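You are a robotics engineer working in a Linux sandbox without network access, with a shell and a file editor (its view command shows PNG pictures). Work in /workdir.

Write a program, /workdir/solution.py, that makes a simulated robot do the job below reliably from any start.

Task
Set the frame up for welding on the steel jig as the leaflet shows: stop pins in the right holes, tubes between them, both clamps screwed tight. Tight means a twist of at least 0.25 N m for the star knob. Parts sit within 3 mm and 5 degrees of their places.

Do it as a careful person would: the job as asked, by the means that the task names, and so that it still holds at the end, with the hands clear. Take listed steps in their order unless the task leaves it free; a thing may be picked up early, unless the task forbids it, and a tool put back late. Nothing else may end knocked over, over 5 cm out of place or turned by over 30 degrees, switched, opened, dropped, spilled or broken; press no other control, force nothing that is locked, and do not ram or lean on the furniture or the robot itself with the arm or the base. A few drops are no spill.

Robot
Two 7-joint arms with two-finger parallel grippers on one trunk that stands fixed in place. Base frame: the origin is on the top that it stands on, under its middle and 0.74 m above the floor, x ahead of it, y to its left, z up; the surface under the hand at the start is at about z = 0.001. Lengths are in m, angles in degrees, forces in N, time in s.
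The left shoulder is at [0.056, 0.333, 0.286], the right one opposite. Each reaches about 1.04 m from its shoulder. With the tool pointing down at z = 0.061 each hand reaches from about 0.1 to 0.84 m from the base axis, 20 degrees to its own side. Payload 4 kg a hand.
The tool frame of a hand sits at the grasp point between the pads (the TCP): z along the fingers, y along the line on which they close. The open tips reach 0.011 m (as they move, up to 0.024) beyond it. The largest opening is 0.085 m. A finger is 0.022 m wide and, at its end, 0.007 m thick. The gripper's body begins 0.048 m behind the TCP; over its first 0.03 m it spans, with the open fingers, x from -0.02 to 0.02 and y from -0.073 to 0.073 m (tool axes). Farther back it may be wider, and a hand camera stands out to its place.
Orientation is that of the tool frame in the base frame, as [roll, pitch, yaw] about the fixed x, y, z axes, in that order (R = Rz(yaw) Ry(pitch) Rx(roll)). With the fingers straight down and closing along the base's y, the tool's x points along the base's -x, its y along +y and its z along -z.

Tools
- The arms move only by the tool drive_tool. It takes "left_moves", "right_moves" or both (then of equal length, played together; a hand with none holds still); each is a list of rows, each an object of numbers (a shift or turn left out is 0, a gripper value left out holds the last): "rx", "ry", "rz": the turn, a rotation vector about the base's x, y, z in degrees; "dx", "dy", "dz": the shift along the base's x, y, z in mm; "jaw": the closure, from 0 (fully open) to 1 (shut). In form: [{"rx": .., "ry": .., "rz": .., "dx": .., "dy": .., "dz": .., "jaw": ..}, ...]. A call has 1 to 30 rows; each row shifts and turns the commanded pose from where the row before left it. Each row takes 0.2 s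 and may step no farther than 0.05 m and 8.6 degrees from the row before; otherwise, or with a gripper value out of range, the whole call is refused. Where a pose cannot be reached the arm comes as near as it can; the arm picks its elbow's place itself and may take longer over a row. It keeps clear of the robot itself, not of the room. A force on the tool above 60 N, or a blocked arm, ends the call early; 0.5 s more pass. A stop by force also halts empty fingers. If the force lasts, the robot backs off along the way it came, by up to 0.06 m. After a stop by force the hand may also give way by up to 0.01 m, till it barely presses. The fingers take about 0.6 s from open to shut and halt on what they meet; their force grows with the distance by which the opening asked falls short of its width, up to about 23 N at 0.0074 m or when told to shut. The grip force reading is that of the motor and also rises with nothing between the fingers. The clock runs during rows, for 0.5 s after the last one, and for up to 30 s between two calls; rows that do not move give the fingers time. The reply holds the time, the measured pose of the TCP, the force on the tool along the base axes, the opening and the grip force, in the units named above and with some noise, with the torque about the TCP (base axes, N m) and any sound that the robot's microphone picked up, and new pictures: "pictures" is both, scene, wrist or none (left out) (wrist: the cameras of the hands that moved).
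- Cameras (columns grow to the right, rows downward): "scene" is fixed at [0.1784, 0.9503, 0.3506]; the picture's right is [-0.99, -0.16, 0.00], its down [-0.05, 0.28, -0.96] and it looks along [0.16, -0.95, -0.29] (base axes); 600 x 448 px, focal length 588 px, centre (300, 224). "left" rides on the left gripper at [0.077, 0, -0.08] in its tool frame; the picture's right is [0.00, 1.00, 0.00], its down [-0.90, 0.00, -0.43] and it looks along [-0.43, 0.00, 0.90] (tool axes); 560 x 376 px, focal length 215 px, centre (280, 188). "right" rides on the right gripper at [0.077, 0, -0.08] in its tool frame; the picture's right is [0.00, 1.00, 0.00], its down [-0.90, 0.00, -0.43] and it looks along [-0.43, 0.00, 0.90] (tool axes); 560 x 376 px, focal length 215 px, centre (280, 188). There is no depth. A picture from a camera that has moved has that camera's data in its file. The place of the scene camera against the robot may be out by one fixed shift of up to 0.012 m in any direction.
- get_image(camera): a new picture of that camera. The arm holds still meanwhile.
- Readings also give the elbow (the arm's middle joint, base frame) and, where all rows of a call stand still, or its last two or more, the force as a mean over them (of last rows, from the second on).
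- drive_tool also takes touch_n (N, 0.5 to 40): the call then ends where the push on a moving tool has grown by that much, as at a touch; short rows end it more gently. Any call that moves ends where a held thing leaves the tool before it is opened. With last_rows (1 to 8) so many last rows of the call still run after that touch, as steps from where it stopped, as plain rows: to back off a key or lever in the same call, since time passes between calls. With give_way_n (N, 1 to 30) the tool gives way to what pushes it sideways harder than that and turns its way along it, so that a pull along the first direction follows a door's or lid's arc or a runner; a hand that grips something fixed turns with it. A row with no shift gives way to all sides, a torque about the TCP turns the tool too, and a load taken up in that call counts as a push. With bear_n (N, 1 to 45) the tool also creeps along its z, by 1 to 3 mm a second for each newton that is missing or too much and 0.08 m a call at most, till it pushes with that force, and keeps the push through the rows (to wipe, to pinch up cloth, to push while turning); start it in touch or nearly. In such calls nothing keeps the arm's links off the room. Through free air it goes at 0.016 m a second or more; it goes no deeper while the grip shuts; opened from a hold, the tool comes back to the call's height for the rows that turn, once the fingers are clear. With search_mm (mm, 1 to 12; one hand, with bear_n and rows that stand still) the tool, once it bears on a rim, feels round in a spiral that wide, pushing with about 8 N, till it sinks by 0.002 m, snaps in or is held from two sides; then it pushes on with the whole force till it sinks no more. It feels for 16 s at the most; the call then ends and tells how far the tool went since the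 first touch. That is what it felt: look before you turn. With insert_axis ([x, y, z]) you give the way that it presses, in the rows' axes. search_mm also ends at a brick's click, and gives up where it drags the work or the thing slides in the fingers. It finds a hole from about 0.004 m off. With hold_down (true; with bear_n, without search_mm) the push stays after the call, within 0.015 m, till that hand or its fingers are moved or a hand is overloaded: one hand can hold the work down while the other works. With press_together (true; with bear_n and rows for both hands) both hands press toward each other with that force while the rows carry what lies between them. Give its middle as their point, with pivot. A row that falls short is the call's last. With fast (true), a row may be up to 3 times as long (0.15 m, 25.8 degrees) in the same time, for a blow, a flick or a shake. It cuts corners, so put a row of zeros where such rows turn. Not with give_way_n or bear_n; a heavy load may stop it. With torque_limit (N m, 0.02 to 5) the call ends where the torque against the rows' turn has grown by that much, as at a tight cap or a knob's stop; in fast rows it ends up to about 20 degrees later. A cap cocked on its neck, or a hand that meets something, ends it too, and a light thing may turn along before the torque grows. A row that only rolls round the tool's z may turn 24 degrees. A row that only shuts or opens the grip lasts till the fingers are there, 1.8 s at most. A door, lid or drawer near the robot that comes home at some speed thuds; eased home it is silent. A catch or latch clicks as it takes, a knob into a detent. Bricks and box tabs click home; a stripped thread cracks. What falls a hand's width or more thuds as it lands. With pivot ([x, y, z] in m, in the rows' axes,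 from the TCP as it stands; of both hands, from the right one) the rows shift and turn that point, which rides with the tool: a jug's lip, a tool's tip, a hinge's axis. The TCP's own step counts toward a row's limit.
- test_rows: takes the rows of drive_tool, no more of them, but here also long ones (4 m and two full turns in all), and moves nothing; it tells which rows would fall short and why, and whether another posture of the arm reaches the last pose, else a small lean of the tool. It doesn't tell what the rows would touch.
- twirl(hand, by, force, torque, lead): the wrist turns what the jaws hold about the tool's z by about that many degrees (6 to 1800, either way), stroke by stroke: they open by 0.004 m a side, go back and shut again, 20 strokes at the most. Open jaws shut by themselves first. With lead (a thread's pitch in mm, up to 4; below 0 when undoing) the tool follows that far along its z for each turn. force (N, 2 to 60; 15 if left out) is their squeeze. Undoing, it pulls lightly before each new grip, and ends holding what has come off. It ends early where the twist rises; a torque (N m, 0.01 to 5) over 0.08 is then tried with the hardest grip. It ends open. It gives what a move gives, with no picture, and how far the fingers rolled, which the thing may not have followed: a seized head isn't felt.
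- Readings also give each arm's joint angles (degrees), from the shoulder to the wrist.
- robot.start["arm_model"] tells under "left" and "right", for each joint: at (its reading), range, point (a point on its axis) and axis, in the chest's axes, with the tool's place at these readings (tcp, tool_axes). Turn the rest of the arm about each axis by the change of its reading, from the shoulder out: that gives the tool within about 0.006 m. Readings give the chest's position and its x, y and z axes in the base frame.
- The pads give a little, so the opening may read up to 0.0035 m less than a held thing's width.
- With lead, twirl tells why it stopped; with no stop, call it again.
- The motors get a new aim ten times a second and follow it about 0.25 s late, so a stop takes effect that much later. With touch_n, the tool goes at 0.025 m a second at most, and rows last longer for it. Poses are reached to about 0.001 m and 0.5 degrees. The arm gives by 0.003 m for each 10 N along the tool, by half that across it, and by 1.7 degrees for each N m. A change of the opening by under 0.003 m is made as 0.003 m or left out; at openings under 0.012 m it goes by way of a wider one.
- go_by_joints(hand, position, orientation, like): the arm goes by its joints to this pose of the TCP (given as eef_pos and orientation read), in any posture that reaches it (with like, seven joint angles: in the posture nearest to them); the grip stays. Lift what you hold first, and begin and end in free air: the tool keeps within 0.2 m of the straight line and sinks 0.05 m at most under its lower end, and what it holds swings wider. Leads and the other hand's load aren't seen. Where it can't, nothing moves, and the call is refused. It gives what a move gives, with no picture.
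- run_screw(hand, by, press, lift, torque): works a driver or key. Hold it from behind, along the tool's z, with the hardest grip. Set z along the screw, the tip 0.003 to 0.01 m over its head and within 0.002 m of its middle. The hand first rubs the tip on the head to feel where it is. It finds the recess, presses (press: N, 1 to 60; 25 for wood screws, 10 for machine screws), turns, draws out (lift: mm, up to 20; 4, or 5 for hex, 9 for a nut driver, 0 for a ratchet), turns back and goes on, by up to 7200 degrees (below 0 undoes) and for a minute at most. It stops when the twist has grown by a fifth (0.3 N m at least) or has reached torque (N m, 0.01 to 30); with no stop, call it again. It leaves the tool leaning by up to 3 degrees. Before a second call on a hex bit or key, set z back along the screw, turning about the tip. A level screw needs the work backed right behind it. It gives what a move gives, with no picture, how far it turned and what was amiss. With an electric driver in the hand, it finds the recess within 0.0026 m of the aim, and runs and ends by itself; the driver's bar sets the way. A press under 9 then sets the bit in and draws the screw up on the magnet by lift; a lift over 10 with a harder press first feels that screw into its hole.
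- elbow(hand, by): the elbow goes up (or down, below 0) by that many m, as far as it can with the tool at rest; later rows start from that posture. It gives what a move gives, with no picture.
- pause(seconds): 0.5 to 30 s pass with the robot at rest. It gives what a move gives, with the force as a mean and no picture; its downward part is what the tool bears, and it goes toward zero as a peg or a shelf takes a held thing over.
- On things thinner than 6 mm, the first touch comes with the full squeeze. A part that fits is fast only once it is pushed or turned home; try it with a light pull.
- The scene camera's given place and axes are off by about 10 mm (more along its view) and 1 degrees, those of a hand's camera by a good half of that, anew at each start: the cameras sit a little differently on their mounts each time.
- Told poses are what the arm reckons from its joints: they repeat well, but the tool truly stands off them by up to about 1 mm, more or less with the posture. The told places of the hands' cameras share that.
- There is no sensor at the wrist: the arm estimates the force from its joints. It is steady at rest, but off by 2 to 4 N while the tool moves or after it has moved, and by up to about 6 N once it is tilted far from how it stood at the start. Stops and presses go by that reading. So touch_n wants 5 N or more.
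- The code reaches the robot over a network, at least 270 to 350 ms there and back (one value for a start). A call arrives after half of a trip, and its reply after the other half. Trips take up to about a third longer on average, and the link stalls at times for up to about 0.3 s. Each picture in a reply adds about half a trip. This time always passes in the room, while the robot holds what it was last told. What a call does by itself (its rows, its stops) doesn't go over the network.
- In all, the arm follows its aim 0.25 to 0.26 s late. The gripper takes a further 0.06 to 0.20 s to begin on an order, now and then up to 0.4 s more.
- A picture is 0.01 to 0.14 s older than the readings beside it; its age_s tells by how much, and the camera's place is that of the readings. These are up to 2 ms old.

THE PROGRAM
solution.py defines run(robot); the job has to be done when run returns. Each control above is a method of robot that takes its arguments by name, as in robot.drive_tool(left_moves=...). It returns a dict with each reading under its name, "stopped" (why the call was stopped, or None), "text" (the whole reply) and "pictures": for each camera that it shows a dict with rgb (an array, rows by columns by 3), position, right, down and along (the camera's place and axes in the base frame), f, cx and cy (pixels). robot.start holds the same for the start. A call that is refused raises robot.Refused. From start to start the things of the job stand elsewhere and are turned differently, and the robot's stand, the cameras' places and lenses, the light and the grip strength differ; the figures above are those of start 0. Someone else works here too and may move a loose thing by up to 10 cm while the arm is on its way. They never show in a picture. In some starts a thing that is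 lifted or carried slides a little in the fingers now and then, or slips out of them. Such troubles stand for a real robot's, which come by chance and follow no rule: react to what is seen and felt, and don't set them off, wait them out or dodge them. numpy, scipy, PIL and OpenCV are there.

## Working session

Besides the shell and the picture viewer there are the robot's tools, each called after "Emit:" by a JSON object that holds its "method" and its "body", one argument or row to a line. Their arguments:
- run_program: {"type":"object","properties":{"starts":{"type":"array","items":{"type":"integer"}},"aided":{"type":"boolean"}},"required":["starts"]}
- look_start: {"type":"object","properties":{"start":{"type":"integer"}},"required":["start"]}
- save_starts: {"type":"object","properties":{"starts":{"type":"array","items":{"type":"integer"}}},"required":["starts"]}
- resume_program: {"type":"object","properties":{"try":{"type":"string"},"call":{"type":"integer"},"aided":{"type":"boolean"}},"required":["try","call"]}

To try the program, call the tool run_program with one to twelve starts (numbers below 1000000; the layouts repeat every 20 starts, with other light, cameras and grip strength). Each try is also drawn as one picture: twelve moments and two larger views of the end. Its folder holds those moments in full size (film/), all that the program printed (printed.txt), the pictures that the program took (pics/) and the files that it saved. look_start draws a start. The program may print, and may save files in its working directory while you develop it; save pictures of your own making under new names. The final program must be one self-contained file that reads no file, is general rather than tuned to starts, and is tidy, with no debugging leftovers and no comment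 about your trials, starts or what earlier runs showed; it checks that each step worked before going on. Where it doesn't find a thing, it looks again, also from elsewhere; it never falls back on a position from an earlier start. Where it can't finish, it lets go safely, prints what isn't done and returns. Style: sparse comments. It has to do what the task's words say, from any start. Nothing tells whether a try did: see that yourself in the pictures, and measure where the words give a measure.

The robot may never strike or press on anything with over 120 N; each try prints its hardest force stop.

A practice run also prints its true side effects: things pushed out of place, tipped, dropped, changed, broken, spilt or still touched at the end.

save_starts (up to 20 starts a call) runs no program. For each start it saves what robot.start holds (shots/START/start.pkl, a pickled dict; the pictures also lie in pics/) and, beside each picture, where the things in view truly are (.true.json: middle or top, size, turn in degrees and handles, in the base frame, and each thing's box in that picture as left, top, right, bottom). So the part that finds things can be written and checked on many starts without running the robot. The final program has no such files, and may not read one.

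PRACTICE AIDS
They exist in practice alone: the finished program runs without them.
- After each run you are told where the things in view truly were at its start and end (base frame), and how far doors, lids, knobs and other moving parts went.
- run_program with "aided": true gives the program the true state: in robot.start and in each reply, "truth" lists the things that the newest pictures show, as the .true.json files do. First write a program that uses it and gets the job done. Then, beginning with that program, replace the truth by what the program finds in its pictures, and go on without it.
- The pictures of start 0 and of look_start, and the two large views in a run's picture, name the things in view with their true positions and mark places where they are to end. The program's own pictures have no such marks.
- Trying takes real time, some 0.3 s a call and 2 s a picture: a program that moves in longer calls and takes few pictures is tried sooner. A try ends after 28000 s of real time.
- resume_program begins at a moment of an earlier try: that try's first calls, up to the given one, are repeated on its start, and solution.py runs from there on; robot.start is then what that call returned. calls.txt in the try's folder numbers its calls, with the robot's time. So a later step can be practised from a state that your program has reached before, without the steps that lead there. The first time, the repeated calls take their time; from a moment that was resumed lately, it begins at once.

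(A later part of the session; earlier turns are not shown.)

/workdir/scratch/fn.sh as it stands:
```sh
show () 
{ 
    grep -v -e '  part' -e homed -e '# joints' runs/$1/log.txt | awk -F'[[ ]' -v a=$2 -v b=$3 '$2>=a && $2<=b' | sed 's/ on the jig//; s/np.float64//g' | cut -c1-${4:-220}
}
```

```bash
cd /workdir; . scratch/fn.sh; show 014_start17 318 375 230
```

```text
[319 564s] INSPECT [('short', '(-0.3 -0.9 -0.0 y-0.2 t0.0)'), ('long ', '(0.5 -1.4 0.0 y0.4 t0.0)'), ('long ', '(-0.5 -1.0 -0.0 y-0.2 t0.0)')]
[319 564s] == short tube at x = 0 mm, y = -124 mm try 1 cpu 41
[319 564s] plan short tube (425.0 -406.6 -0.0 y-177.6 t0.0) ('right', 'pick', '(425.0 -406.6 26.5 y2.4 t180.0)', 'drop', '(380.9 -168.5 61.5 y180.0 t180.0)', 'gap', (0.037), 'cost', (4.3), 'G', array([ 0.   , -0.   , -0.001]))
[322 573s]   view pick right [ 0.495 -0.402  0.179] [-24  26 -16 116  12  39   3]
[322 573s]    fit spot short tube (425.2 -406.5 0.0 y-177.6 t0.0) sh1.00 m1.00 ag1.00 ti0.96 err[ 0.2  0.5 -0.5] yaw-178.0 tilt0
[327 580s]    fit in_hand short tube (425.1 -407.1 25.4 y2.4 t179.7) sh1.00 m0.96 ag0.92 ti0.81 err[ 0.1 -0.2 -0.1] yaw-178.0 tilt0
[327 580s]   in hand True (-0.1 0.1 1.3 y0.1 t0.2) jig (0.0 0.0 0.0 y-0.0 t0.0)
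[327 580s] pick True gap 0.0248 [0.7, 0.9, 1.6]
[329 583s]   # drive_tool ['stopped in row 5 (right hand): the held thing left the tool; the commanded pose is now the measured one']
[329 583s] TROUBLE in travel : the short tube slipped out
[334 588s]   view seek right [ 0.521 -0.407  0.297] [-25  18 -18 101   6  62   5]
[334 588s]   sightings 11 [('(429.9 -421.0 2.7 y-178.1 t1.8)', (1.0)), ('(432.6 -432.8 15.3 y1.9 t90.9)', (0.85))]
[337 599s]   view seek right [ 0.43  -0.502  0.266] [-14  17   2 108  -1  55 -73]
[337 599s]   sightings 7 [('(428.6 -420.5 2.2 y-178.2 t1.8)', (1.0)), ('(443.2 -432.9 13.6 y-2.5 t89.5)', (0.74))]
[337 599s]    fit identify short tube (429.1 -420.1 0.2 y-178.0 t1.2) sh1.00 m0.99 ag0.97 ti0.98 err[ 0.1  0.6 -0.3] yaw-178.0 tilt0
[337 599s]    fit identify short tube (432.4 -432.9 12.3 y1.9 t90.7) sh1.00 m0.80 ag0.78 ti0.94 err[ 3.   0.6 -0.9] yaw-178.0 tilt0
[337 599s]    fit identify short tube (427.0 -404.0 15.0 y3.3 t110.1) sh1.00 m0.75 ag0.66 ti0.71 err[-1.6  5.3 -2.3] yaw-178.0 tilt0
[337 599s]    fit identify short tube (434.9 -462.3 9.1 y0.3 t82.1) sh1.00 m0.75 ag0.68 ti0.80 err[  5.7 -28.9  -2.2] yaw-178.0 tilt0
[337 599s]    fit identify short tube (464.2 -464.1 13.0 y-179.3 t90.5) sh1.00 m0.61 ag0.60 ti0.62 err[ 35.  -30.6  -0.1] yaw-178.0 tilt0
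[337 599s]    fit identify short tube (562.7 -224.7 7.5 y88.9 t103.7) sh0.50 m0.84 ag0.75 ti0.94 no truth
[337 599s]    fit identify short tube (429.1 -420.6 25.2 y1.9 t179.1) sh1.00 m1.00 ag1.00 ti0.97 err[ 0.   0.5 -0.3] yaw-178.0 tilt0
[337 599s]    fit identify short tube (429.1 -420.1 0.1 y-178.0 t1.2) sh1.00 m0.98 ag0.97 ti0.98 err[ 0.2  0.6 -0.4] yaw-178.0 tilt0
[337 599s]    fit identify short tube (440.6 -432.5 12.2 y1.9 t90.0) sh1.00 m0.80 ag0.78 ti0.94 err[11.1  1.  -0.8] yaw-178.0 tilt0
[337 599s]    fit identify short tube (426.8 -404.0 15.1 y3.2 t110.0) sh1.00 m0.75 ag0.67 ti0.71 err[-1.8  5.2 -2.2] yaw-178.0 tilt0
[337 599s]    fit identify short tube (435.0 -462.5 9.1 y0.1 t82.9) sh1.00 m0.76 ag0.70 ti0.79 err[  5.9 -29.   -2.4] yaw-178.0 tilt0
[337 599s]    fit identify short tube (429.2 -420.6 25.1 y2.0 t179.2) sh1.00 m0.99 ag0.98 ti0.97 err[ 0.1  0.5 -0.4] yaw-178.0 tilt0
[337 599s]    fit identify short tube (432.3 -432.8 12.1 y1.8 t90.4) sh1.00 m0.80 ag0.79 ti0.94 err[ 2.9  0.7 -1. ] yaw-178.0 tilt0
[337 599s]    fit identify short tube (423.8 -428.3 8.1 y-178.4 t71.6) sh1.00 m0.74 ag0.66 ti0.87 err[-5.6  4.5 -0.9] yaw-178.0 tilt0
[337 599s]    fit identify short tube (428.9 -420.2 0.1 y-178.0 t0.9) sh1.00 m0.99 ag0.98 ti0.98 err[ 0.1  0.6 -0.4] yaw-178.0 tilt0
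[337 599s]    fit identify short tube (424.3 -428.1 7.7 y-178.1 t71.5) sh1.00 m0.73 ag0.68 ti0.87 err[-5.1  4.7 -1.3] yaw-178.0 tilt0
[337 599s]    fit identify short tube (432.4 -433.0 12.4 y1.9 t90.9) sh1.00 m0.80 ag0.79 ti0.94 err[ 3.   0.5 -0.8] yaw-178.0 tilt0
[337 599s]    fit levelled short tube (429.0 -420.7 25.0 y1.9 t180.0) sh1.00 m1.00 ag1.00 ti0.97 err[ 0.   0.3 -0.5] yaw-178.0 tilt0
[337 599s] SEEK short tube [ 0.425 -0.407  0.107] ('(429.0 -420.7 25.0 y1.9 t180.0)', 'err[ 0.   0.3 -0.5] yaw-178.0 tilt0')
[341 616s]   view inspect right [ 0.348 -0.003  0.27 ] [ 66  17   0 116  28  42 -86]
[341 616s] INSPECT [('long ', '(0.7 -2.1 0.0 y-0.0 t0.0)'), ('long ', '(-0.4 -0.9 0.0 y-0.1 t0.0)'), ('short', '(-0.5 -1.1 -0.0 y-0.2 t0.0)')]
[341 616s] == short tube at x = 0 mm, y = -124 mm try 2 cpu 58
[341 616s] plan short tube (429.0 -420.7 25.0 y1.9 t180.0) None
[341 616s] DETOUR short tube (429.0 -420.7 25.0 y1.9 t180.0) None
[341 616s] DETOUR cross tube (451.4 -450.7 0.0 y0.2 t0.0) None
[345 636s]   view seek right [ 0.429 -0.379  0.297] [  16   18    2  109   22   60 -116]
[345 636s]   sightings 11 [('(428.9 -419.9 26.7 y1.9 t177.0)', (1.0)), ('(422.9 -418.6 37.8 y4.2 t163.2)', (0.92))]
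[348 643s]   view seek right [ 0.429 -0.502  0.266] [-17  17  -1 108   0  55 -75]
[348 643s]   sightings 9 [('(428.8 -420.9 2.3 y-178.5 t1.7)', (1.0)), ('(437.6 -407.7 13.1 y178.9 t91.2)', (0.83))]
[348 643s]    fit identify short tube (428.8 -420.6 24.8 y2.0 t179.4) sh1.00 m0.96 ag0.94 ti0.97 err[-0.2  0.5 -0.7] yaw-178.0 tilt0
[348 643s]    fit identify short tube (428.8 -420.6 24.8 y2.0 t179.4) sh1.00 m0.96 ag0.94 ti0.97 err[-0.2  0.6 -0.7] yaw-178.0 tilt0
[348 643s]    fit identify short tube (435.2 -408.5 6.0 y-180.0 t87.8) sh1.00 m0.66 ag0.58 ti0.85 err[ 6.4  0.  -6.5] yaw-178.0 tilt0
[348 643s]    fit identify short tube (440.0 -434.0 5.9 y-0.1 t93.4) sh1.00 m0.66 ag0.55 ti0.80 err[10.8 -0.5 -7.8] yaw-178.0 tilt0
[348 643s]    fit identify short tube (428.4 -427.4 6.1 y-178.1 t71.2) sh1.00 m0.72 ag0.67 ti0.63 err[-1.1  5.4 -2.9] yaw-178.0 tilt0
[348 643s]    fit identify short tube (426.7 -403.8 14.3 y1.7 t108.9) sh1.00 m0.74 ag0.68 ti0.63 err[-1.9  5.3 -2.7] yaw-178.0 tilt0
[348 643s]    fit identify short tube (467.7 -438.0 12.6 y-179.3 t93.8) sh1.00 m0.75 ag0.74 ti0.81 err[ 38.9 -29.5  -1.2] yaw-178.0 tilt0
[348 643s]    fit identify short tube (435.0 -463.4 11.0 y1.0 t86.2) sh1.00 m0.76 ag0.75 ti0.82 err[  5.8 -29.9  -1.2] yaw-178.0 tilt0
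[348 643s]    fit identify short tube (428.8 -420.3 -0.2 y-178.0 t0.7) sh1.00 m0.96 ag0.94 ti0.98 err[-0.2  0.6 -0.7] yaw-178.0 tilt0
[348 643s]    fit identify short tube (431.8 -407.6 11.9 y-178.0 t90.3) sh1.00 m0.81 ag0.80 ti0.90 err[ 3.3  0.9 -1.2] yaw-178.0 tilt0
[348 643s]    fit identify short tube (421.4 -404.5 15.8 y0.0 t110.7) sh1.00 m0.69 ag0.62 ti0.67 err[-7.2  4.9 -1.6] yaw-178.0 tilt0
[348 643s]    fit identify short tube (432.7 -432.9 12.2 y2.0 t90.9) sh1.00 m0.83 ag0.80 ti0.94 err[ 3.3  0.6 -1. ] yaw-178.0 tilt0
[348 643s]    fit identify short tube (428.8 -420.3 -0.2 y-178.0 t0.7) sh1.00 m0.95 ag0.93 ti0.98 err[-0.2  0.6 -0.7] yaw-178.0 tilt0
[348 643s]    fit identify short tube (430.6 -427.6 6.8 y-177.6 t71.4) sh1.00 m0.73 ag0.69 ti0.64 err[ 1.1  5.2 -2.2] yaw-178.0 tilt0
[348 643s]    fit identify short tube (432.7 -432.7 11.9 y2.0 t90.1) sh1.00 m0.83 ag0.81 ti0.94 err[ 3.2  0.8 -1.1] yaw-178.0 tilt0
[348 643s]    fit identify short tube (428.8 -420.6 24.8 y2.0 t179.8) sh1.00 m0.99 ag0.99 ti0.97 err[-0.2  0.5 -0.7] yaw-178.0 tilt0
[348 643s]    fit identify short tube (432.7 -432.7 11.8 y2.0 t89.9) sh1.00 m0.83 ag0.81 ti0.94 err[ 3.3  0.8 -1.1] yaw-178.0 tilt0
[348 643s]    fit identify short tube (433.6 -427.7 7.7 y-176.5 t69.7) sh1.00 m0.73 ag0.68 ti0.68 err[ 4.1  5.  -1. ] yaw-178.0 tilt0
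[348 643s]    fit levelled short tube (428.8 -420.5 25.0 y2.0 t180.0) sh1.00 m1.00 ag1.00 ti0.97 err[-0.2  0.5 -0.5] yaw-178.0 tilt0
[348 643s] SEEK short tube [ 0.429 -0.421  0.013] ('(428.8 -420.5 25.0 y2.0 t180.0)', 'err[-0.2  0.5 -0.5] yaw-178.0 tilt0')
[348 643s] == short tube at x = 0 mm, y = -124 mm try 3 cpu 82
[348 643s] plan short tube (428.8 -420.5 25.0 y2.0 t180.0) None
[348 643s] DETOUR short tube (428.8 -420.5 25.0 y2.0 t180.0) None
[348 643s] DETOUR cross tube (451.4 -450.7 0.0 y0.2 t0.0) None
[351 666s]   view seek right [ 0.429 -0.517  0.297] [-18  15  -1 104   0  60 -72]
[351 666s]   sightings 11 [('(426.7 -422.4 30.5 y0.4 t175.3)', (0.97)), ('(546.3 -266.7 11.9 y85.1 t23.1)', (0.81))]
[354 675s]   view seek right [ 0.428 -0.387  0.269] [  24   20   14  112   18   54 -113]
[354 675s]   sightings 6 [('(428.9 -421.3 1.8 y-178.0 t3.0)', (1.0)), ('(433.3 -433.3 14.2 y2.0 t93.9)', (0.84))]
[354 675s]    fit identify short tube (428.8 -420.5 25.2 y2.0 t179.6) sh1.00 m0.94 ag0.83 ti0.97 err[-0.1  0.6 -0.3] yaw-178.0 tilt0
[354 675s]    fit identify short tube (548.8 -261.3 21.8 y81.3 t41.4) sh0.80 m0.79 ag0.56 ti0.91 no truth
[354 675s]    fit identify short tube (433.2 -432.6 12.4 y2.0 t89.8) sh1.00 m0.81 ag0.80 ti0.94 err[ 3.7  0.9 -0.6] yaw-178.0 tilt0
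[354 675s]    fit identify short tube (428.7 -420.5 25.2 y1.9 t179.3) sh1.00 m0.94 ag0.84 ti0.97 err[-0.2  0.7 -0.3] yaw-178.0 tilt0
[354 675s]    fit identify short tube (435.1 -463.3 11.6 y1.1 t85.8) sh1.00 m0.73 ag0.72 ti0.82 err[  5.9 -29.8  -0.5] yaw-178.0 tilt0
[354 675s]    fit identify short tube (421.8 -404.5 16.6 y-0.1 t110.2) sh1.00 m0.66 ag0.61 ti0.68 err[-6.8  4.8 -0.8] yaw-178.0 tilt0
[354 675s]    fit identify short tube (552.9 -259.7 29.6 y81.0 t109.9) sh0.50 m0.73 ag0.72 ti0.92 no truth
[354 675s]    fit identify short tube (447.6 -463.0 11.4 y1.0 t85.5) sh1.00 m0.71 ag0.69 ti0.82 err[ 18.4 -29.5  -0.6] yaw-178.0 tilt0
[354 675s]    fit identify short tube (428.8 -420.1 0.2 y-178.0 t0.8) sh1.00 m0.94 ag0.83 ti0.98 err[-0.2  0.7 -0.3] yaw-178.0 tilt0
[354 675s]    fit identify short tube (440.6 -433.2 7.3 y0.7 t91.8) sh1.00 m0.66 ag0.57 ti0.79 err[11.4  0.3 -6.1] yaw-178.0 tilt0
[354 675s]    fit identify short tube (468.2 -462.4 11.0 y1.1 t84.6) sh1.00 m0.74 ag0.72 ti0.82 err[ 39.  -29.   -0.9] yaw-178.0 tilt0
[354 675s]    fit identify short tube (435.1 -463.3 11.6 y1.0 t85.8) sh1.00 m0.73 ag0.73 ti0.82 err[  5.9 -29.8  -0.5] yaw-178.0 tilt0
[354 675s]    fit identify short tube (428.8 -420.5 25.2 y2.0 t179.2) sh1.00 m0.94 ag0.83 ti0.97 err[-0.2  0.7 -0.3] yaw-178.0 tilt0
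[354 675s]    fit identify short tube (433.0 -432.7 12.4 y2.0 t90.1) sh1.00 m0.82 ag0.80 ti0.94 err[ 3.6  0.8 -0.6] yaw-178.0 tilt0
[354 675s]    fit identify short tube (434.2 -427.7 8.3 y-176.5 t70.3) sh1.00 m0.68 ag0.62 ti0.67 err[ 4.8  5.1 -0.5] yaw-178.0 tilt0
[354 675s]    fit identify short tube (428.8 -420.0 0.2 y-178.1 t1.0) sh1.00 m0.95 ag0.86 ti0.98 err[-0.2  0.8 -0.3] yaw-178.0 tilt0
[354 675s]    fit identify short tube (434.2 -427.7 8.3 y-176.4 t70.5) sh1.00 m0.68 ag0.63 ti0.67 err[ 4.7  5.1 -0.5] yaw-178.0 tilt0
[354 675s]    fit identify short tube (433.1 -432.7 12.4 y2.0 t89.9) sh1.00 m0.82 ag0.81 ti0.94 err[ 3.6  0.8 -0.6] yaw-178.0 tilt0
[354 675s]    fit levelled short tube (428.9 -420.5 -0.0 y-178.0 t0.0) sh1.00 m0.93 ag0.81 ti0.98 err[-0.1  0.5 -0.5] yaw-178.0 tilt0
[354 675s] SEEK short tube [ 0.429 -0.421  0.012] ('(428.9 -420.5 -0.0 y-178.0 t0.0)', 'err[-0.1  0.5 -0.5] yaw-178.0 tilt0')
[354 675s] == short tube at x = 0 mm, y = -124 mm try 4 cpu 107
[354 675s] plan short tube (428.9 -420.5 -0.0 y-178.0 t0.0) None
[354 675s] DETOUR short tube (428.9 -420.5 -0.0 y-178.0 t0.0) None
[354 675s] DETOUR cross tube (451.4 -450.7 0.0 y0.2 t0.0) None
[357 696s]   view seek right [ 0.429 -0.378  0.296] [  26   18   14  109   18   59 -112]
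[357 696s]   sightings 11 [('(429.0 -421.3 1.9 y-177.9 t2.8)', (1.0)), ('(429.4 -417.0 17.4 y-175.8 t19.4)', (0.91))]
[360 706s]   view seek right [ 0.389 -0.492  0.266] [  0  17  20 110  -7  55 -97]
[360 706s]   sightings 9 [('(426.7 -421.8 4.3 y-178.8 t2.6)', (0.9)), ('(458.1 -465.7 31.8 y3.3 t85.9)', (0.79))]
[360 706s]    fit identify short tube (428.8 -420.8 0.2 y-178.1 t0.4) sh1.00 m0.99 ag0.98 ti0.98 err[-0.2  0.3 -0.3] yaw-178.0 tilt0
[360 706s]    fit identify short tube (428.9 -420.7 0.2 y-178.1 t0.2) sh1.00 m0.98 ag0.98 ti0.98 err[-0.1  0.3 -0.3] yaw-178.0 tilt0
[360 706s]    fit identify short tube (433.3 -434.6 11.8 y0.0 t97.6) sh0.75 m0.73 ag0.66 ti0.72 err[ 3.9 -1.2 -2.8] yaw-178.0 tilt0
[360 706s]    fit identify short tube (431.3 -404.6 15.7 y3.1 t108.0) sh1.00 m0.71 ag0.66 ti0.68 err[ 2.7  4.5 -1.2] yaw-178.0 tilt0
[360 706s]    fit identify short tube (435.2 -463.6 11.7 y1.0 t86.2) sh1.00 m0.78 ag0.76 ti0.82 err[  6.  -30.1  -0.4] yaw-178.0 tilt0
[360 706s]    fit identify short tube (453.6 -462.4 15.1 y-0.6 t86.9) sh1.00 m0.65 ag0.60 ti0.94 err[ 24.8 -29.    2.8] yaw-178.0 tilt0
[360 706s]    fit identify short tube (467.8 -437.9 12.2 y-178.9 t94.7) sh1.00 m0.71 ag0.69 ti0.82 err[ 39.  -29.4  -1.8] yaw-178.0 tilt0
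[360 706s]    fit identify short tube (428.8 -420.8 0.3 y-178.1 t0.4) sh1.00 m0.99 ag0.98 ti0.98 err[-0.2  0.3 -0.2] yaw-178.0 tilt0
[360 706s]    fit identify short tube (431.4 -404.6 15.7 y3.1 t107.9) sh1.00 m0.72 ag0.67 ti0.68 err[ 2.8  4.5 -1.1] yaw-178.0 tilt0
[360 706s]    fit identify short tube (462.1 -464.1 12.4 y-179.4 t90.3) sh1.00 m0.55 ag0.55 ti0.72 err[ 33.  -30.6  -0.7] yaw-178.0 tilt0
[360 706s]    fit identify short tube (428.9 -420.8 0.3 y-178.0 t0.4) sh1.00 m0.98 ag0.98 ti0.98 err[-0.1  0.3 -0.2] yaw-178.0 tilt0
[360 706s]    fit identify short tube (431.6 -428.5 8.1 y-177.0 t72.3) sh1.00 m0.72 ag0.66 ti0.68 err[ 2.2  4.4 -1.1] yaw-178.0 tilt0
[360 706s]    fit identify short tube (432.6 -432.7 12.0 y1.9 t89.4) sh1.00 m0.79 ag0.79 ti0.94 err[ 3.1  0.8 -0.9] yaw-178.0 tilt0
[360 706s]    fit identify short tube (428.8 -420.8 0.3 y-178.0 t0.4) sh1.00 m0.98 ag0.97 ti0.98 err[-0.2  0.3 -0.2] yaw-178.0 tilt0
[360 706s]    fit identify short tube (431.9 -428.4 8.0 y-177.0 t72.2) sh1.00 m0.71 ag0.65 ti0.68 err[ 2.4  4.5 -1.2] yaw-178.0 tilt0
[360 706s]    fit identify short tube (432.7 -432.8 12.0 y1.9 t89.6) sh1.00 m0.78 ag0.78 ti0.94 err[ 3.3  0.7 -0.9] yaw-178.0 tilt0
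[360 706s]    fit levelled short tube (428.8 -420.6 0.0 y-178.1 t0.0) sh1.00 m0.98 ag0.98 ti0.98 err[-0.2  0.4 -0.5] yaw-178.0 tilt0
[360 706s] SEEK short tube [ 0.429 -0.42   0.012] ('(428.8 -420.6 0.0 y-178.1 t0.0)', 'err[-0.2  0.4 -0.5] yaw-178.0 tilt0')
[360 706s] == short tube at x = 0 mm, y = -124 mm try 5 cpu 130
[360 706s] plan short tube (428.8 -420.6 0.0 y-178.1 t0.0) None
[360 706s] DETOUR short tube (428.8 -420.6 0.0 y-178.1 t0.0) None
[360 706s] DETOUR cross tube (451.4 -450.7 0.0 y0.2 t0.0) None
[363 727s]   view seek right [ 0.429 -0.379  0.297] [  26   18   14  109   18   59 -112]
[363 727s]   sightings 12 [('(428.7 -420.9 1.7 y-178.0 t2.2)', (1.0)), ('(429.7 -418.1 10.6 y-176.2 t12.9)', (0.95))]
[366 737s]   view seek right [ 0.388 -0.491  0.266] [  1  17  20 110  -7  55 -97]
[366 737s]   sightings 8 [('(426.7 -421.9 4.6 y-178.7 t2.4)', (0.92)), ('(438.9 -433.8 15.3 y-0.2 t92.6)', (0.75))]
[366 737s]    fit identify short tube (428.7 -420.7 0.1 y-178.1 t0.5) sh1.00 m0.98 ag0.98 ti0.98 err[-0.3  0.4 -0.4] yaw-178.0 tilt0
[366 737s]    fit identify short tube (428.8 -420.8 0.1 y-178.1 t0.6) sh1.00 m0.98 ag0.98 ti0.98 err[-0.2  0.4 -0.4] yaw-178.0 tilt0
[366 737s]    fit identify short tube (432.2 -407.8 12.2 y-178.1 t89.7) sh1.00 m0.79 ag0.76 ti0.86 err[ 3.6  0.7 -0.7] yaw-178.0 tilt0
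[366 737s]    fit identify short tube (437.3 -432.6 12.1 y1.8 t90.0) sh1.00 m0.79 ag0.76 ti0.94 err[ 7.9  0.9 -0.9] yaw-178.0 tilt0
[366 737s]    fit identify short tube (447.7 -463.3 11.2 y0.8 t86.3) sh1.00 m0.77 ag0.76 ti0.82 err[ 18.6 -29.8  -1. ] yaw-178.0 tilt0
[366 737s]    fit identify short tube (451.6 -462.5 13.4 y-0.9 t86.8) sh1.00 m0.64 ag0.59 ti0.90 err[ 22.9 -29.1   1.1] yaw-178.0 tilt0
[366 737s]    fit identify short tube (449.0 -437.1 17.4 y178.6 t92.6) sh1.00 m0.68 ag0.63 ti0.92 err[ 19.6 -28.6   3.8] yaw-178.0 tilt0
[366 737s]    fit identify short tube (430.9 -404.3 15.2 y3.1 t108.0) sh1.00 m0.70 ag0.61 ti0.66 err[ 2.3  4.8 -1.7] yaw-178.0 tilt0
[366 737s]    fit identify short tube (428.7 -420.8 0.1 y-178.1 t0.6) sh1.00 m0.98 ag0.98 ti0.98 err[-0.3  0.4 -0.4] yaw-178.0 tilt0
[366 737s]    fit identify short tube (437.6 -433.0 12.7 y1.9 t92.1) sh1.00 m0.81 ag0.79 ti0.94 err[ 8.2  0.5 -0.8] yaw-178.0 tilt0
[366 737s]    fit identify short tube (435.0 -463.5 11.5 y0.9 t86.3) sh1.00 m0.77 ag0.77 ti0.82 err[  5.8 -30.1  -0.7] yaw-178.0 tilt0
[366 737s]    fit identify short tube (464.7 -462.7 10.7 y-179.0 t84.7) sh1.00 m0.61 ag0.60 ti0.74 err[ 35.5 -29.3  -1.2] yaw-178.0 tilt0
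[366 737s]    fit identify short tube (428.7 -420.7 0.2 y-178.1 t0.5) sh1.00 m0.98 ag0.98 ti0.98 err[-0.3  0.4 -0.3] yaw-178.0 tilt0
[366 737s]    fit identify short tube (431.1 -428.2 7.6 y-177.0 t72.1) sh1.00 m0.71 ag0.63 ti0.67 err[ 1.6  4.7 -1.6] yaw-178.0 tilt0
[366 737s]    fit identify short tube (432.8 -433.1 12.5 y1.8 t91.4) sh1.00 m0.79 ag0.77 ti0.94 err[ 3.4  0.4 -0.9] yaw-178.0 tilt0
[366 737s]    fit identify short tube (428.8 -420.6 0.1 y-178.1 t0.4) sh1.00 m0.98 ag0.97 ti0.98 err[-0.2  0.4 -0.4] yaw-178.0 tilt0
[366 737s]    fit identify short tube (431.3 -428.3 8.1 y-176.9 t72.2) sh1.00 m0.72 ag0.65 ti0.67 err[ 1.9  4.6 -1.1] yaw-178.0 tilt0
[366 737s]    fit identify short tube (433.0 -433.0 12.3 y1.8 t90.9) sh1.00 m0.80 ag0.77 ti0.94 err[ 3.6  0.5 -0.9] yaw-178.0 tilt0
[366 737s]    fit levelled short tube (428.8 -420.5 -0.0 y-178.0 t0.0) sh1.00 m0.99 ag0.98 ti0.98 err[-0.2  0.5 -0.5] yaw-178.0 tilt0
[366 737s] SEEK short tube [ 0.429 -0.421  0.013] ('(428.8 -420.5 -0.0 y-178.0 t0.0)', 'err[-0.2  0.5 -0.5] yaw-178.0 tilt0')
[366 737s] == short tube at x = 0 mm, y = -124 mm try 6 cpu 156
[366 737s] plan short tube (428.8 -420.5 -0.0 y-178.0 t0.0) None
[366 737s] DETOUR short tube (428.8 -420.5 -0.0 y-178.0 t0.0) None
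[366 737s] DETOUR cross tube (451.4 -450.7 0.0 y0.2 t0.0) None
[369 761s]   view seek right [ 0.429 -0.378  0.297] [  26   18   15  109   18   59 -112]
[369 761s]   sightings 12 [('(428.9 -421.7 1.6 y-177.9 t3.7)', (1.0)), ('(425.0 -409.1 12.4 y-178.5 t84.7)', (0.88))]
[372 771s]   view seek right [ 0.388 -0.491  0.266] [  1  17  21 110  -7  55 -97]
[372 771s]   sightings 9 [('(426.5 -422.0 5.0 y-178.7 t2.2)', (0.9)), ('(460.6 -465.7 31.6 y2.6 t87.2)', (0.73))]
[372 771s]    fit identify short tube (428.8 -420.8 0.6 y-178.1 t0.6) sh1.00 m0.99 ag0.99 ti0.98 err[-0.2  0.3  0.1] yaw-178.0 tilt0
[372 771s]    fit identify short tube (438.6 -434.0 10.9 y0.5 t94.5) sh1.00 m0.69 ag0.62 ti0.92 err[ 9.3 -0.6 -3.1] yaw-178.0 tilt0
[372 771s]    fit identify short tube (432.8 -428.1 8.0 y-177.0 t71.9) sh1.00 m0.69 ag0.63 ti0.66 err[ 3.4  4.8 -1.1] yaw-178.0 tilt0
[372 771s]    fit identify short tube (428.8 -420.8 0.6 y-178.1 t0.7) sh1.00 m1.00 ag0.99 ti0.98 err[-0.2  0.3  0.1] yaw-178.0 tilt0
[372 771s]    fit identify short tube (449.0 -463.4 11.9 y0.8 t86.5) sh1.00 m0.74 ag0.73 ti0.82 err[ 19.8 -29.9  -0.3] yaw-178.0 tilt0
[372 771s]    fit identify short tube (434.7 -463.6 12.3 y0.9 t86.8) sh1.00 m0.77 ag0.76 ti0.82 err[  5.5 -30.2  -0. ] yaw-178.0 tilt0
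[372 771s]    fit identify short tube (467.9 -438.2 13.5 y-179.3 t93.3) sh1.00 m0.71 ag0.71 ti0.77 err[ 39.1 -29.7  -0.2] yaw-178.0 tilt0
[372 771s]    fit identify short tube (428.9 -420.8 0.6 y-178.1 t0.7) sh1.00 m0.99 ag0.98 ti0.98 err[-0.2  0.3  0.1] yaw-178.0 tilt0
[372 771s]    fit identify short tube (434.8 -463.6 12.4 y0.9 t86.7) sh1.00 m0.77 ag0.76 ti0.82 err[  5.6 -30.2   0.1] yaw-178.0 tilt0
[372 771s]    fit identify short tube (434.6 -463.7 12.3 y0.9 t86.9) sh1.00 m0.77 ag0.77 ti0.81 err[  5.4 -30.2  -0. ] yaw-178.0 tilt0
[372 771s]    fit identify short tube (428.8 -420.8 0.6 y-178.1 t0.6) sh1.00 m0.99 ag0.98 ti0.98 err[-0.2  0.3  0.1] yaw-178.0 tilt0
[372 771s]    fit identify short tube (431.6 -428.4 8.7 y-177.1 t72.0) sh1.00 m0.71 ag0.66 ti0.67 err[ 2.2  4.5 -0.4] yaw-178.0 tilt0
[372 771s]    fit identify short tube (433.0 -433.1 13.1 y1.8 t91.0) sh1.00 m0.82 ag0.80 ti0.94 err[ 3.6  0.4 -0.1] yaw-178.0 tilt0
[372 771s]    fit identify short tube (428.8 -420.8 0.6 y-178.1 t0.6) sh1.00 m0.99 ag0.98 ti0.98 err[-0.2  0.3  0.1] yaw-178.0 tilt0
[372 771s]    fit identify short tube (431.3 -428.1 7.7 y-177.4 t72.0) sh1.00 m0.68 ag0.61 ti0.65 err[ 1.9  4.8 -1.4] yaw-178.0 tilt0
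[372 771s]    fit identify short tube (432.8 -433.0 13.1 y1.9 t90.9) sh1.00 m0.82 ag0.81 ti0.94 err[ 3.4  0.4 -0.1] yaw-178.0 tilt0
[372 771s]    fit levelled short tube (428.9 -420.6 -0.0 y-178.1 t0.0) sh1.00 m0.98 ag0.98 ti0.98 err[-0.1  0.4 -0.5] yaw-178.0 tilt0
[372 771s] SEEK short tube [ 0.429 -0.421  0.012] ('(428.9 -420.6 -0.0 y-178.1 t0.0)', 'err[-0.1  0.4 -0.5] yaw-178.0 tilt0')
[372 771s] == short tube at x = 0 mm, y = -124 mm try 7 cpu 182
[372 771s] plan short tube (428.9 -420.6 -0.0 y-178.1 t0.0) None
[372 771s] DETOUR short tube (428.9 -420.6 -0.0 y-178.1 t0.0) None
[372 771s] DETOUR cross tube (451.4 -450.7 0.0 y0.2 t0.0) None
[375 796s]   view seek right [ 0.429 -0.378  0.297] [  27   18   15  109   18   59 -112]
[375 796s]   sightings 6 [('(428.7 -421.6 1.8 y-178.2 t3.2)', (1.0)), ('(429.5 -416.1 15.8 y-175.7 t18.4)', (0.89))]
```

```bash
cd /workdir && . scratch/fn.sh; grep -n "==" runs/014_start14/log.txt | sed -n 9,14p | cut -c1-100; grep -A200 "== long tube at x = 74" runs/014_start14/log.txt | grep -B200 "== clamp bar at x = 0 mm, y = 50" | grep -v "# joints\|view" | cut -c1-200
```

```text
126:[245 462s] == long tube at x = 74 mm, y = 0 mm on the jig try 1 cpu 32
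139:[268 495s] == long tube at x = -74 mm, y = 0 mm on the jig try 1 cpu 34
152:[291 529s] == short tube at x = 0 mm, y = 124 mm on the jig try 1 cpu 36
168:[320 581s] == short tube at x = 0 mm, y = -124 mm on the jig try 1 cpu 39
184:[345 620s] == cross tube at x = 0 mm, y = 0 mm on the jig try 1 cpu 41
198:[366 654s] == clamp bar at x = 0 mm, y = 50 mm on the jig try 1 cpu 44
[245 462s] == long tube at x = 74 mm, y = 0 mm on the jig try 1 cpu 32
[245 462s] plan long tube (393.7 -118.5 -0.0 y-2.5 t0.0) ('left', 'pick', '(393.7 -118.5 26.5 y-2.5 t180.0)', 'drop', '(455.7 105.7 61.5 y90.0 t180.0)', 'gap', np.float64(0.037), 'cost', np.float64(1.
[248 467s]    fit spot long tube (394.2 -117.6 0.0 y-2.4 t0.0) sh1.00 m1.00 ag1.00 ti0.90 err[ 0.2  0.4 -0.5] yaw-2.0 tilt0
[253 474s]    fit in_hand long tube (394.3 -117.4 0.5 y-2.5 t0.1) sh0.60 m0.93 ag0.87 ti0.69 err[ 0.3  0.5 -0. ] yaw-2.0 tilt0
[253 474s]   in hand True (0.6 0.1 26.5 y-0.0 t180.0) jig (0.0 0.0 0.0 y0.0 t0.0)
[253 474s] pick True gap 0.025 [0.3, 1.2, 1.7]
[256 480s]    fit in_hand long tube (454.8 105.8 89.0 y90.1 t0.1) sh0.60 m0.93 ag0.87 ti0.80 err[-0.2  0.8  0.5] yaw90.0 tilt0
[256 480s]   in hand True (0.5 0.1 26.6 y-0.0 t179.9) jig (-0.2 0.0 0.0 y0.0 t0.0)
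[259 485s]   down False [ 120.9 -149.5    5.9] [0.9, 0.4, 1.6]
[263 489s]   homed [0.1 0.2 2.4] [0.14 0.01 0.06] [ 51  41  33 104 -30  44 -92]
[264 491s]   down True [0.5 0.1 0.6] [0.7, 1.0, 0.2]
[268 495s] INSPECT [('long ', '(0.0 -1.4 -0.0 y-0.1 t0.0)')]
[268 495s] == long tube at x = -74 mm, y = 0 mm on the jig try 1 cpu 34
[268 495s] plan long tube (350.8 342.9 -0.0 y177.2 t0.0) ('left', 'pick', '(350.8 342.9 26.5 y-2.8 t180.0)', 'drop', '(306.5 105.6 61.5 y90.0 t180.0)', 'gap', np.float64(0.037), 'cost', np.float64(2.7
[271 500s]    fit spot long tube (351.1 343.1 0.0 y177.2 t0.0) sh1.00 m1.00 ag1.00 ti0.94 err[ 0.1  0.1 -0.5] yaw177.0 tilt0
[276 508s]    fit in_hand long tube (351.4 343.2 0.4 y177.2 t0.1) sh0.60 m0.91 ag0.85 ti0.79 err[ 0.4  0.2 -0.1] yaw177.0 tilt0
[276 508s]   in hand True (-0.7 0.0 26.6 y-179.9 t179.9) jig (0.0 0.1 0.0 y-0.0 t0.0)
[276 508s] pick True gap 0.025 [0.2, -0.3, 1.0]
[279 514s]    fit in_hand long tube (306.7 105.5 89.0 y-90.2 t0.3) sh0.60 m0.95 ag0.93 ti0.78 err[0.7 0.4 0.5] yaw-90.0 tilt0
[279 514s]   in hand True (-0.9 0.2 27.0 y-179.9 t179.7) jig (0.4 -0.1 0.0 y-0.1 t0.0)
[282 519s]   down False [-146.5    2.2    9.7] [1.1, 0.2, -0.8]
[286 523s]   homed [-0.2  0.2  2.4] [ 0.    0.12 -0.18] [ 69  32  37 127 -37  32 -94]
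[287 524s]   down True [ 0.4 -0.4  0.4] [0.3, 0.8, 2.1]
[291 529s] INSPECT [('long ', '(0.7 -0.4 0.0 y-0.2 t0.0)'), ('long ', '(0.1 -1.3 -0.0 y-0.1 t0.0)')]
[291 529s] == short tube at x = 0 mm, y = 124 mm on the jig try 1 cpu 36
[291 529s] plan short tube (444.4 -188.9 0.0 y3.5 t0.0) ('right', 'pick', '(444.4 -188.9 26.5 y3.5 t180.0)', 'drop', '(381.1 229.5 61.5 y-180.0 t180.0)', 'gap', np.float64(0.037), 'cost', np.float64(2
[297 547s]    fit spot short tube (445.0 -188.6 0.0 y3.5 t0.0) sh1.00 m1.00 ag1.00 ti0.88 err[ 1.   0.4 -0.5] yaw4.0 tilt0
[302 554s]    fit in_hand short tube (445.2 -188.6 25.5 y-176.5 t179.9) sh1.00 m1.00 ag0.99 ti0.81 err[ 1.2 -0.5 -0. ] yaw4.0 tilt0
[302 554s]   in hand True (0.2 0.2 0.4 y179.9 t0.0) jig (0.0 0.0 0.0 y-0.0 t0.0)
[302 554s] pick True gap 0.0253 [0.3, 1.9, 1.0]
[306 564s]    fit in_hand short tube (380.9 229.8 114.1 y-0.5 t179.2) sh1.00 m0.96 ag0.91 ti0.81 err[-2.  -0.2  0.6] yaw180.0 tilt0
[306 564s]   in hand True (1.8 0.1 0.3 y179.9 t0.5) jig (-0.2 0.4 0.0 y-0.0 t0.0)
[309 568s]   down False [ 76.9 121.1  32.7] [-0.9, 0.8, -1.3]
[313 572s]   homed [ 0.6 -0.5 27. ] [-0.08  0.35  0.04] [ 41  68 -57  52  52  80  96]
[314 573s]   down False [ 0.3  0.3 20.4] [-3.0, 2.0, -1.9]
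[315 575s]   down False [-0.3 -1.   7.9] [0.2, 2.8, -0.6]
[316 577s]   down True [ 0.4 -0.3  0.6] [-0.9, 2.0, -0.6]
[320 581s] INSPECT [('short', '(-1.8 -1.2 25.0 y179.7 t180.0)'), ('long ', '(-0.2 -1.2 -0.0 y-0.2 t0.0)'), ('long ', '(0.3 -0.7 0.0 y-0.3 t0.0)')]
[320 581s] == short tube at x = 0 mm, y = -124 mm on the jig try 1 cpu 39
[320 581s] plan short tube (423.0 -257.3 0.0 y-1.9 t0.0) ('right', 'pick', '(423.0 -257.3 26.5 y-1.9 t180.0)', 'drop', '(381.5 -18.6 61.5 y0.0 t180.0)', 'gap', np.float64(0.037), 'cost', np.float64(1.
[323 589s]    fit spot short tube (423.4 -257.6 0.0 y-1.9 t0.0) sh1.00 m1.00 ag1.00 ti0.92 err[ 0.4 -0.6 -0.5] yaw-2.0 tilt0
[328 596s]    fit in_hand short tube (423.5 -257.9 0.2 y-2.1 t0.3) sh1.00 m0.98 ag0.96 ti0.82 err[ 0.5 -0.  -0.3] yaw-2.0 tilt0
[328 596s]   in hand True (0.4 0.1 26.5 y-0.0 t180.0) jig (0.0 0.0 0.0 y-0.0 t0.0)
[328 596s] pick True gap 0.025 [-0.7, 1.9, -0.3]
[331 603s]    fit in_hand short tube (382.9 -18.6 89.2 y-0.3 t0.3) sh1.00 m0.97 ag0.94 ti0.82 err[ 1.  -0.6 -0.3] yaw0.0 tilt0
[331 603s]   in hand True (0.3 0.1 26.7 y-0.0 t179.8) jig (0.0 -0.1 0.0 y-0.0 t0.0)
[334 606s]   down False [  -0.9 -245.9   36.5] [0.4, 0.4, -2.4]
[338 610s]   homed [ 0.4 -0.3 27.9] [-0.09  0.18 -0.1 ] [ 28  37 -24 103  20  44 -63]
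[339 612s]   down False [ 0.2 -0.2 20.6] [-0.6, 0.9, -2.2]
[340 614s]   down False [0.2 0.3 7.6] [0.5, 2.3, -2.2]
[341 616s]   down True [0.5 0.5 0.4] [-0.5, 1.9, -2.1]
[345 620s]    fit measure short tube (383.6 229.0 60.0 y-0.7 t180.0) sh0.75 m0.79 ag0.79 ti0.77 err[-0.4 -1.  -0.5] yaw180.0 tilt0
[345 620s] INSPECT [('short', '(2.1 -0.8 -0.0 y-0.3 t0.0)'), ('long ', '(-0.4 -1.7 0.0 y-0.2 t0.0)'), ('long ', '(0.6 0.5 -0.0 y0.2 t0.0)'), ('short', '(-2.1 -0.6 25.0 y179.4 t180.0)')]
[345 620s] == cross tube at x = 0 mm, y = 0 mm on the jig try 1 cpu 41
[345 620s] plan cross tube (442.2 -352.1 0.0 y174.7 t0.0) ('right', 'pick', '(442.2 -352.1 26.5 y-5.3 t180.0)', 'drop', '(382.2 105.1 61.5 y0.1 t180.0)', 'gap', np.float64(0.037), 'cost', np.float64(1
[348 625s]    fit spot cross tube (442.6 -352.2 0.0 y174.7 t0.0) sh1.00 m0.95 ag0.95 ti0.96 err[ 0.6 -0.2 -0.5] yaw-95.0 tilt0
[353 632s]    fit in_hand cross tube (442.1 -353.3 0.1 y174.2 t0.1) sh1.00 m0.97 ag0.97 ti0.83 err[ 0.1 -0.3 -0.4] yaw-96.0 tilt0
[353 632s]   in hand True (-0.6 0.1 26.0 y-179.9 t179.9) jig (0.0 0.0 0.0 y-0.0 t0.0)
[353 632s] pick True gap 0.025 [-0.2, 2.0, -0.5]
[356 642s]    fit in_hand cross tube (382.6 104.8 75.8 y179.8 t0.1) sh1.00 m0.88 ag0.60 ti0.91 err[ 0.6 -0.2  0.3] yaw-90.0 tilt0
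[356 642s]    fit in_hand cross tube (382.6 104.9 75.8 y179.8 t0.1) sh1.00 m0.88 ag0.60 ti0.91 err[ 0.6 -0.2  0.3] yaw-90.0 tilt0
[356 642s]    fit in_hand cross tube (382.6 104.8 75.8 y179.8 t0.1) sh1.00 m0.88 ag0.60 ti0.91 err[ 0.6 -0.2  0.3] yaw-90.0 tilt0
[356 642s]   in hand False (-0.6 0.1 26.0 y-179.9 t179.9) jig (0.0 0.0 0.0 y-0.0 t0.0)
[361 647s]   homed [-0.3  0.4 28.2] [ 0.05 -0.06  0.24] [ 40  46 -23  83  20  55 -68]
[362 650s]   down True [ 0.3  0.2 -0. ] [-0.4, 1.4, -2.4]
[366 654s] INSPECT [('cross', '(1.4 -0.2 -0.0 y-179.5 t0.0)'), ('short', '(-2.0 -1.2 25.0 y179.8 t180.0)'), ('short', '(1.8 -0.4 -0.0 y-0.1 t0.0)')]
[366 654s] == clamp bar at x = 0 mm, y = 50 mm on the jig try 1 cpu 44
```

```bash
cd /workdir && cat > scratch/fn.sh <<'EOF'
show () { grep -v -e '  part' -e homed -e '# joints' -e 'fit identify' -e 'down False' runs/$1/log.txt | awk -F'[[ ]' -v a=$2 -v b=$3 '$2>=a && $2<=b' | sed 's/ on the jig//; s/np.float64//g; s/ t0.0)/)/g' | cut -c1-${4:-200}; }
EOF
. scratch/fn.sh; cat scratch/mkexp.py; head -c 1500 scratch/exp_tail.py; echo; show 014_start6 422 462 210 | grep -v "view\|sightings"
```

```text
import sys; sys.path.insert(0,'/workdir/scratch')
from off import *
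import base64
vl=pickle.load(open('runs/009_start2/v0431_pick.pkl','rb')); vr=pickle.load(open('runs/009_start2/v0414_pick.pkl','rb'))
st=pickle.load(open('shots/2/start.pkl','rb')); j=Job(types.SimpleNamespace(start=st))
arms=[]
for a,v in zip(j.arms,(vr,vl)):
    assert a.name==v['arm']
    d={k:x for k,x in a.__dict__.items() if k!='link'}; d.update(eye=v['eye'],jig=v['jig'],white=v['white']); arms.append(d)
S=dict(arms=arms,jig=vl['wjig'],rack=vl['rack'],parts=[(n,T) for n,T,h in vl['parts']])
open('scratch/state.b64','w').write(base64.b64encode(pickle.dumps(S)).decode())

import base64
def restore(robot):
    S = pickle.loads(base64.b64decode(STATE)); K = {k.name: k for k in KINDS}
    def link_init(self, robot):
        self.robot, self.reply = robot, robot.start; self.arms = []
        for d in S['arms']:
            a = Arm.__new__(Arm); a.__dict__.update(d); a.link = self; a.aim = a.at; self.arms.append(a)
    Link.__init__ = link_init
    j = Job(robot); j.jig = S['jig']; j.rack = Box(*S['rack']); j.leaflet = (-.22, .25); j.bare[:] = True
    j.parts = [Part(K[n], T) for n, T in S['parts']]
    return j
def _run(robot):
    j = restore(robot); slot = j.slots[-2]; goal = j.jig @ slot.nominal
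    part = max([p for p in j.parts if p.kind is KNOB], key=lambda p: p.T[0, 3])
    plan = j.plan(part, goal, True); assert j.pick(part, plan); arm = plan[0]
    turned = inv(goal) @ plan[3]; seat = arm.jig @ slot.nominal @ turned @ arm.grasp
    j.travel(arm, shifted(seat, UP * 0.02)); G0 = arm.grasp
    view = j.look(arm); j.in_hand(arm, view)
    seat = register(view, arm.jig) @ slot.nominal @ turned @ arm.grasp
    def down(seat):
        arm.home_in(seat, (0.015, 0.012, 0.009, 0.0065))
        arm.shift(UP * (seat[2, 3] - 0.004 - arm.at[2, 3]), step=0.003, touch_n=6)
        L('z', arm.at[2, 3], 'off', ((inv(seat) @ arm.at)[:3, 3] * 1000).round(1))
    for dy in (0, 0.8, -0.8, 1.5, -1.5, 2.5, -2.5, 0):
        L('dy', dy); down(seat @ pose((0, dy / 1000, 0))); arm.move(shifted(seat, UP * 0.02), step=0.02)
    view = j.look(arm); j.in_hand(arm, vi
[422 798s]   # test_rows ['left hand would fall short: row 15 (row 15: the arm would meet the other arm; short by 0.038 m and 0.0 degrees; no clear posture reaches the last pose from here; it does with the tool
[422 798s]   no travel left (-66.0 -326.7 110.6 y-77.7 t165.0) [51.8, 15.9, 1.0, 114.7, -0.3, 49.4, -50.5]
[423 798s]   # test_rows ['left hand would fall short: row 15 (row 15: the arm would meet the other arm; short by 0.038 m and 0.0 degrees; no clear posture reaches the last pose from here; it does with the tool
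[423 798s]   no travel left (-66.0 -326.7 110.6 y-77.7 t165.0) [51.8, 15.9, 1.0, 114.7, -0.3, 49.4, -50.5]
[424 798s]   # test_rows ['left hand would fall short: row 15 (row 15: the arm would meet the other arm; short by 0.068 m and 0.0 degrees; another posture of the arm reaches the last pose)']
[424 798s]   no travel left (-66.0 -326.7 80.6 y-77.7 t165.0) [51.8, 15.9, 1.0, 114.7, -0.3, 49.4, -50.5]
[425 798s]   # test_rows ['left hand would fall short: row 15 (row 15: the arm would meet the other arm; short by 0.068 m and 0.0 degrees; another posture of the arm reaches the last pose)']
[425 798s]   no travel left (-66.0 -326.7 80.6 y-77.7 t165.0) [51.8, 15.9, 1.0, 114.7, -0.3, 49.4, -50.5]
[425 798s]   SHUN pick left (-66.0 -326.7 25.6 y-77.7 t165.0)
[425 798s] pick False gap 0.0357 [1.1, 0.6, -1.1]
[425 798s] plan clamp bar (-60.7 -351.0 0.0 y102.3) ('left', 'pick', '(-66.0 -326.7 25.6 y102.3 t165.0)', 'drop', '(256.2 -45.5 85.6 y-179.9 t165.0)', 'gap', (0.04), 'cost', (9.5), 'G', array([-0.025,  0.   ,  
[430 826s]    fit spot clamp bar (-60.7 -351.1 0.0 y102.2) sh1.00 m1.00 ag1.00 ti0.96 err[-0.7 -1.1 -0.5] yaw-78.0 tilt0
[435 833s]    fit in_hand clamp bar (-60.7 -351.8 -0.2 y-77.6 t0.4) sh1.00 m1.00 ag0.99 ti0.97 err[-0.7 -0.7 -0.7] yaw-78.0 tilt0
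[435 833s]   in hand True (-17.4 -0.1 32.4 y179.8 t165.2) jig (0.0 0.0 0.0 y-0.0)
[435 833s] pick True gap 0.0281 [-0.9, 0.8, 5.0]
[435 833s]   no travel left (256.0 -45.4 129.9 y179.8 t165.2) [101.2, 56.3, -5.1, 72.2, 17.2, 39.1, 142.1]
[435 833s]   SHUN insert left (256.0 -45.4 86.9 y179.8 t165.2)
[435 833s] TROUBLE in insert : no way to the place of the clamp bar at x = 0 mm, y = -50 mm
[438 839s]    fit in_hand clamp bar (-60.3 -350.6 60.2 y-77.9 t0.1) sh1.00 m1.00 ag0.99 ti0.97 err[-0.3 -1.6 -0.3] yaw-78.0 tilt0
[438 839s]   in hand True (-17.5 -0.2 32.6 y179.9 t165.2) jig (0.0 0.0 0.0 y-0.0)
[440 843s]   down True [-347.6 -380.7  -59.1] [-1.0, 0.6, -0.9]
[445 848s]   # drive_tool ['stopped in row 3 (left hand): the arm was blocked (arm near the other arm); the commanded pose is now the measured one']
[445 848s] TROUBLE in travel : the left arm did not get there: stopped in row 3 (left hand): the arm was blocked (arm near the other arm); the commanded pose is now the measured one
[446 848s]   # test_rows ['left hand would fall short: row 1, 2, 3 (row 1: the arm would meet the other arm; short by 0.141 m and 0.0 degrees; another posture of the arm reaches the last pose)']
[448 852s]   # test_rows ['left hand would fall short: row 1, 2, 3, 4 (row 1: the arm would meet the other arm; short by 0.154 m and 0.0 degrees; another posture of the arm reaches the last pose)']
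[448 852s]   no travel left (302.9 75.6 158.2 y-120.0 t160.0) [102.6, 44.6, -2.9, 63.3, 10.5, 58.2, 149.1]
[448 852s]   no travel left (252.7 692.1 290.0 y62.0 t180.0) [102.6, 44.6, -2.9, 63.3, 10.5, 58.2, 149.1]
[453 876s] INSPECT [('clamp', '(-0.5 -0.5 0.0 y179.8)')]
[453 876s] == clamp bar at x = 0 mm, y = -50 mm try 2 cpu 80
```

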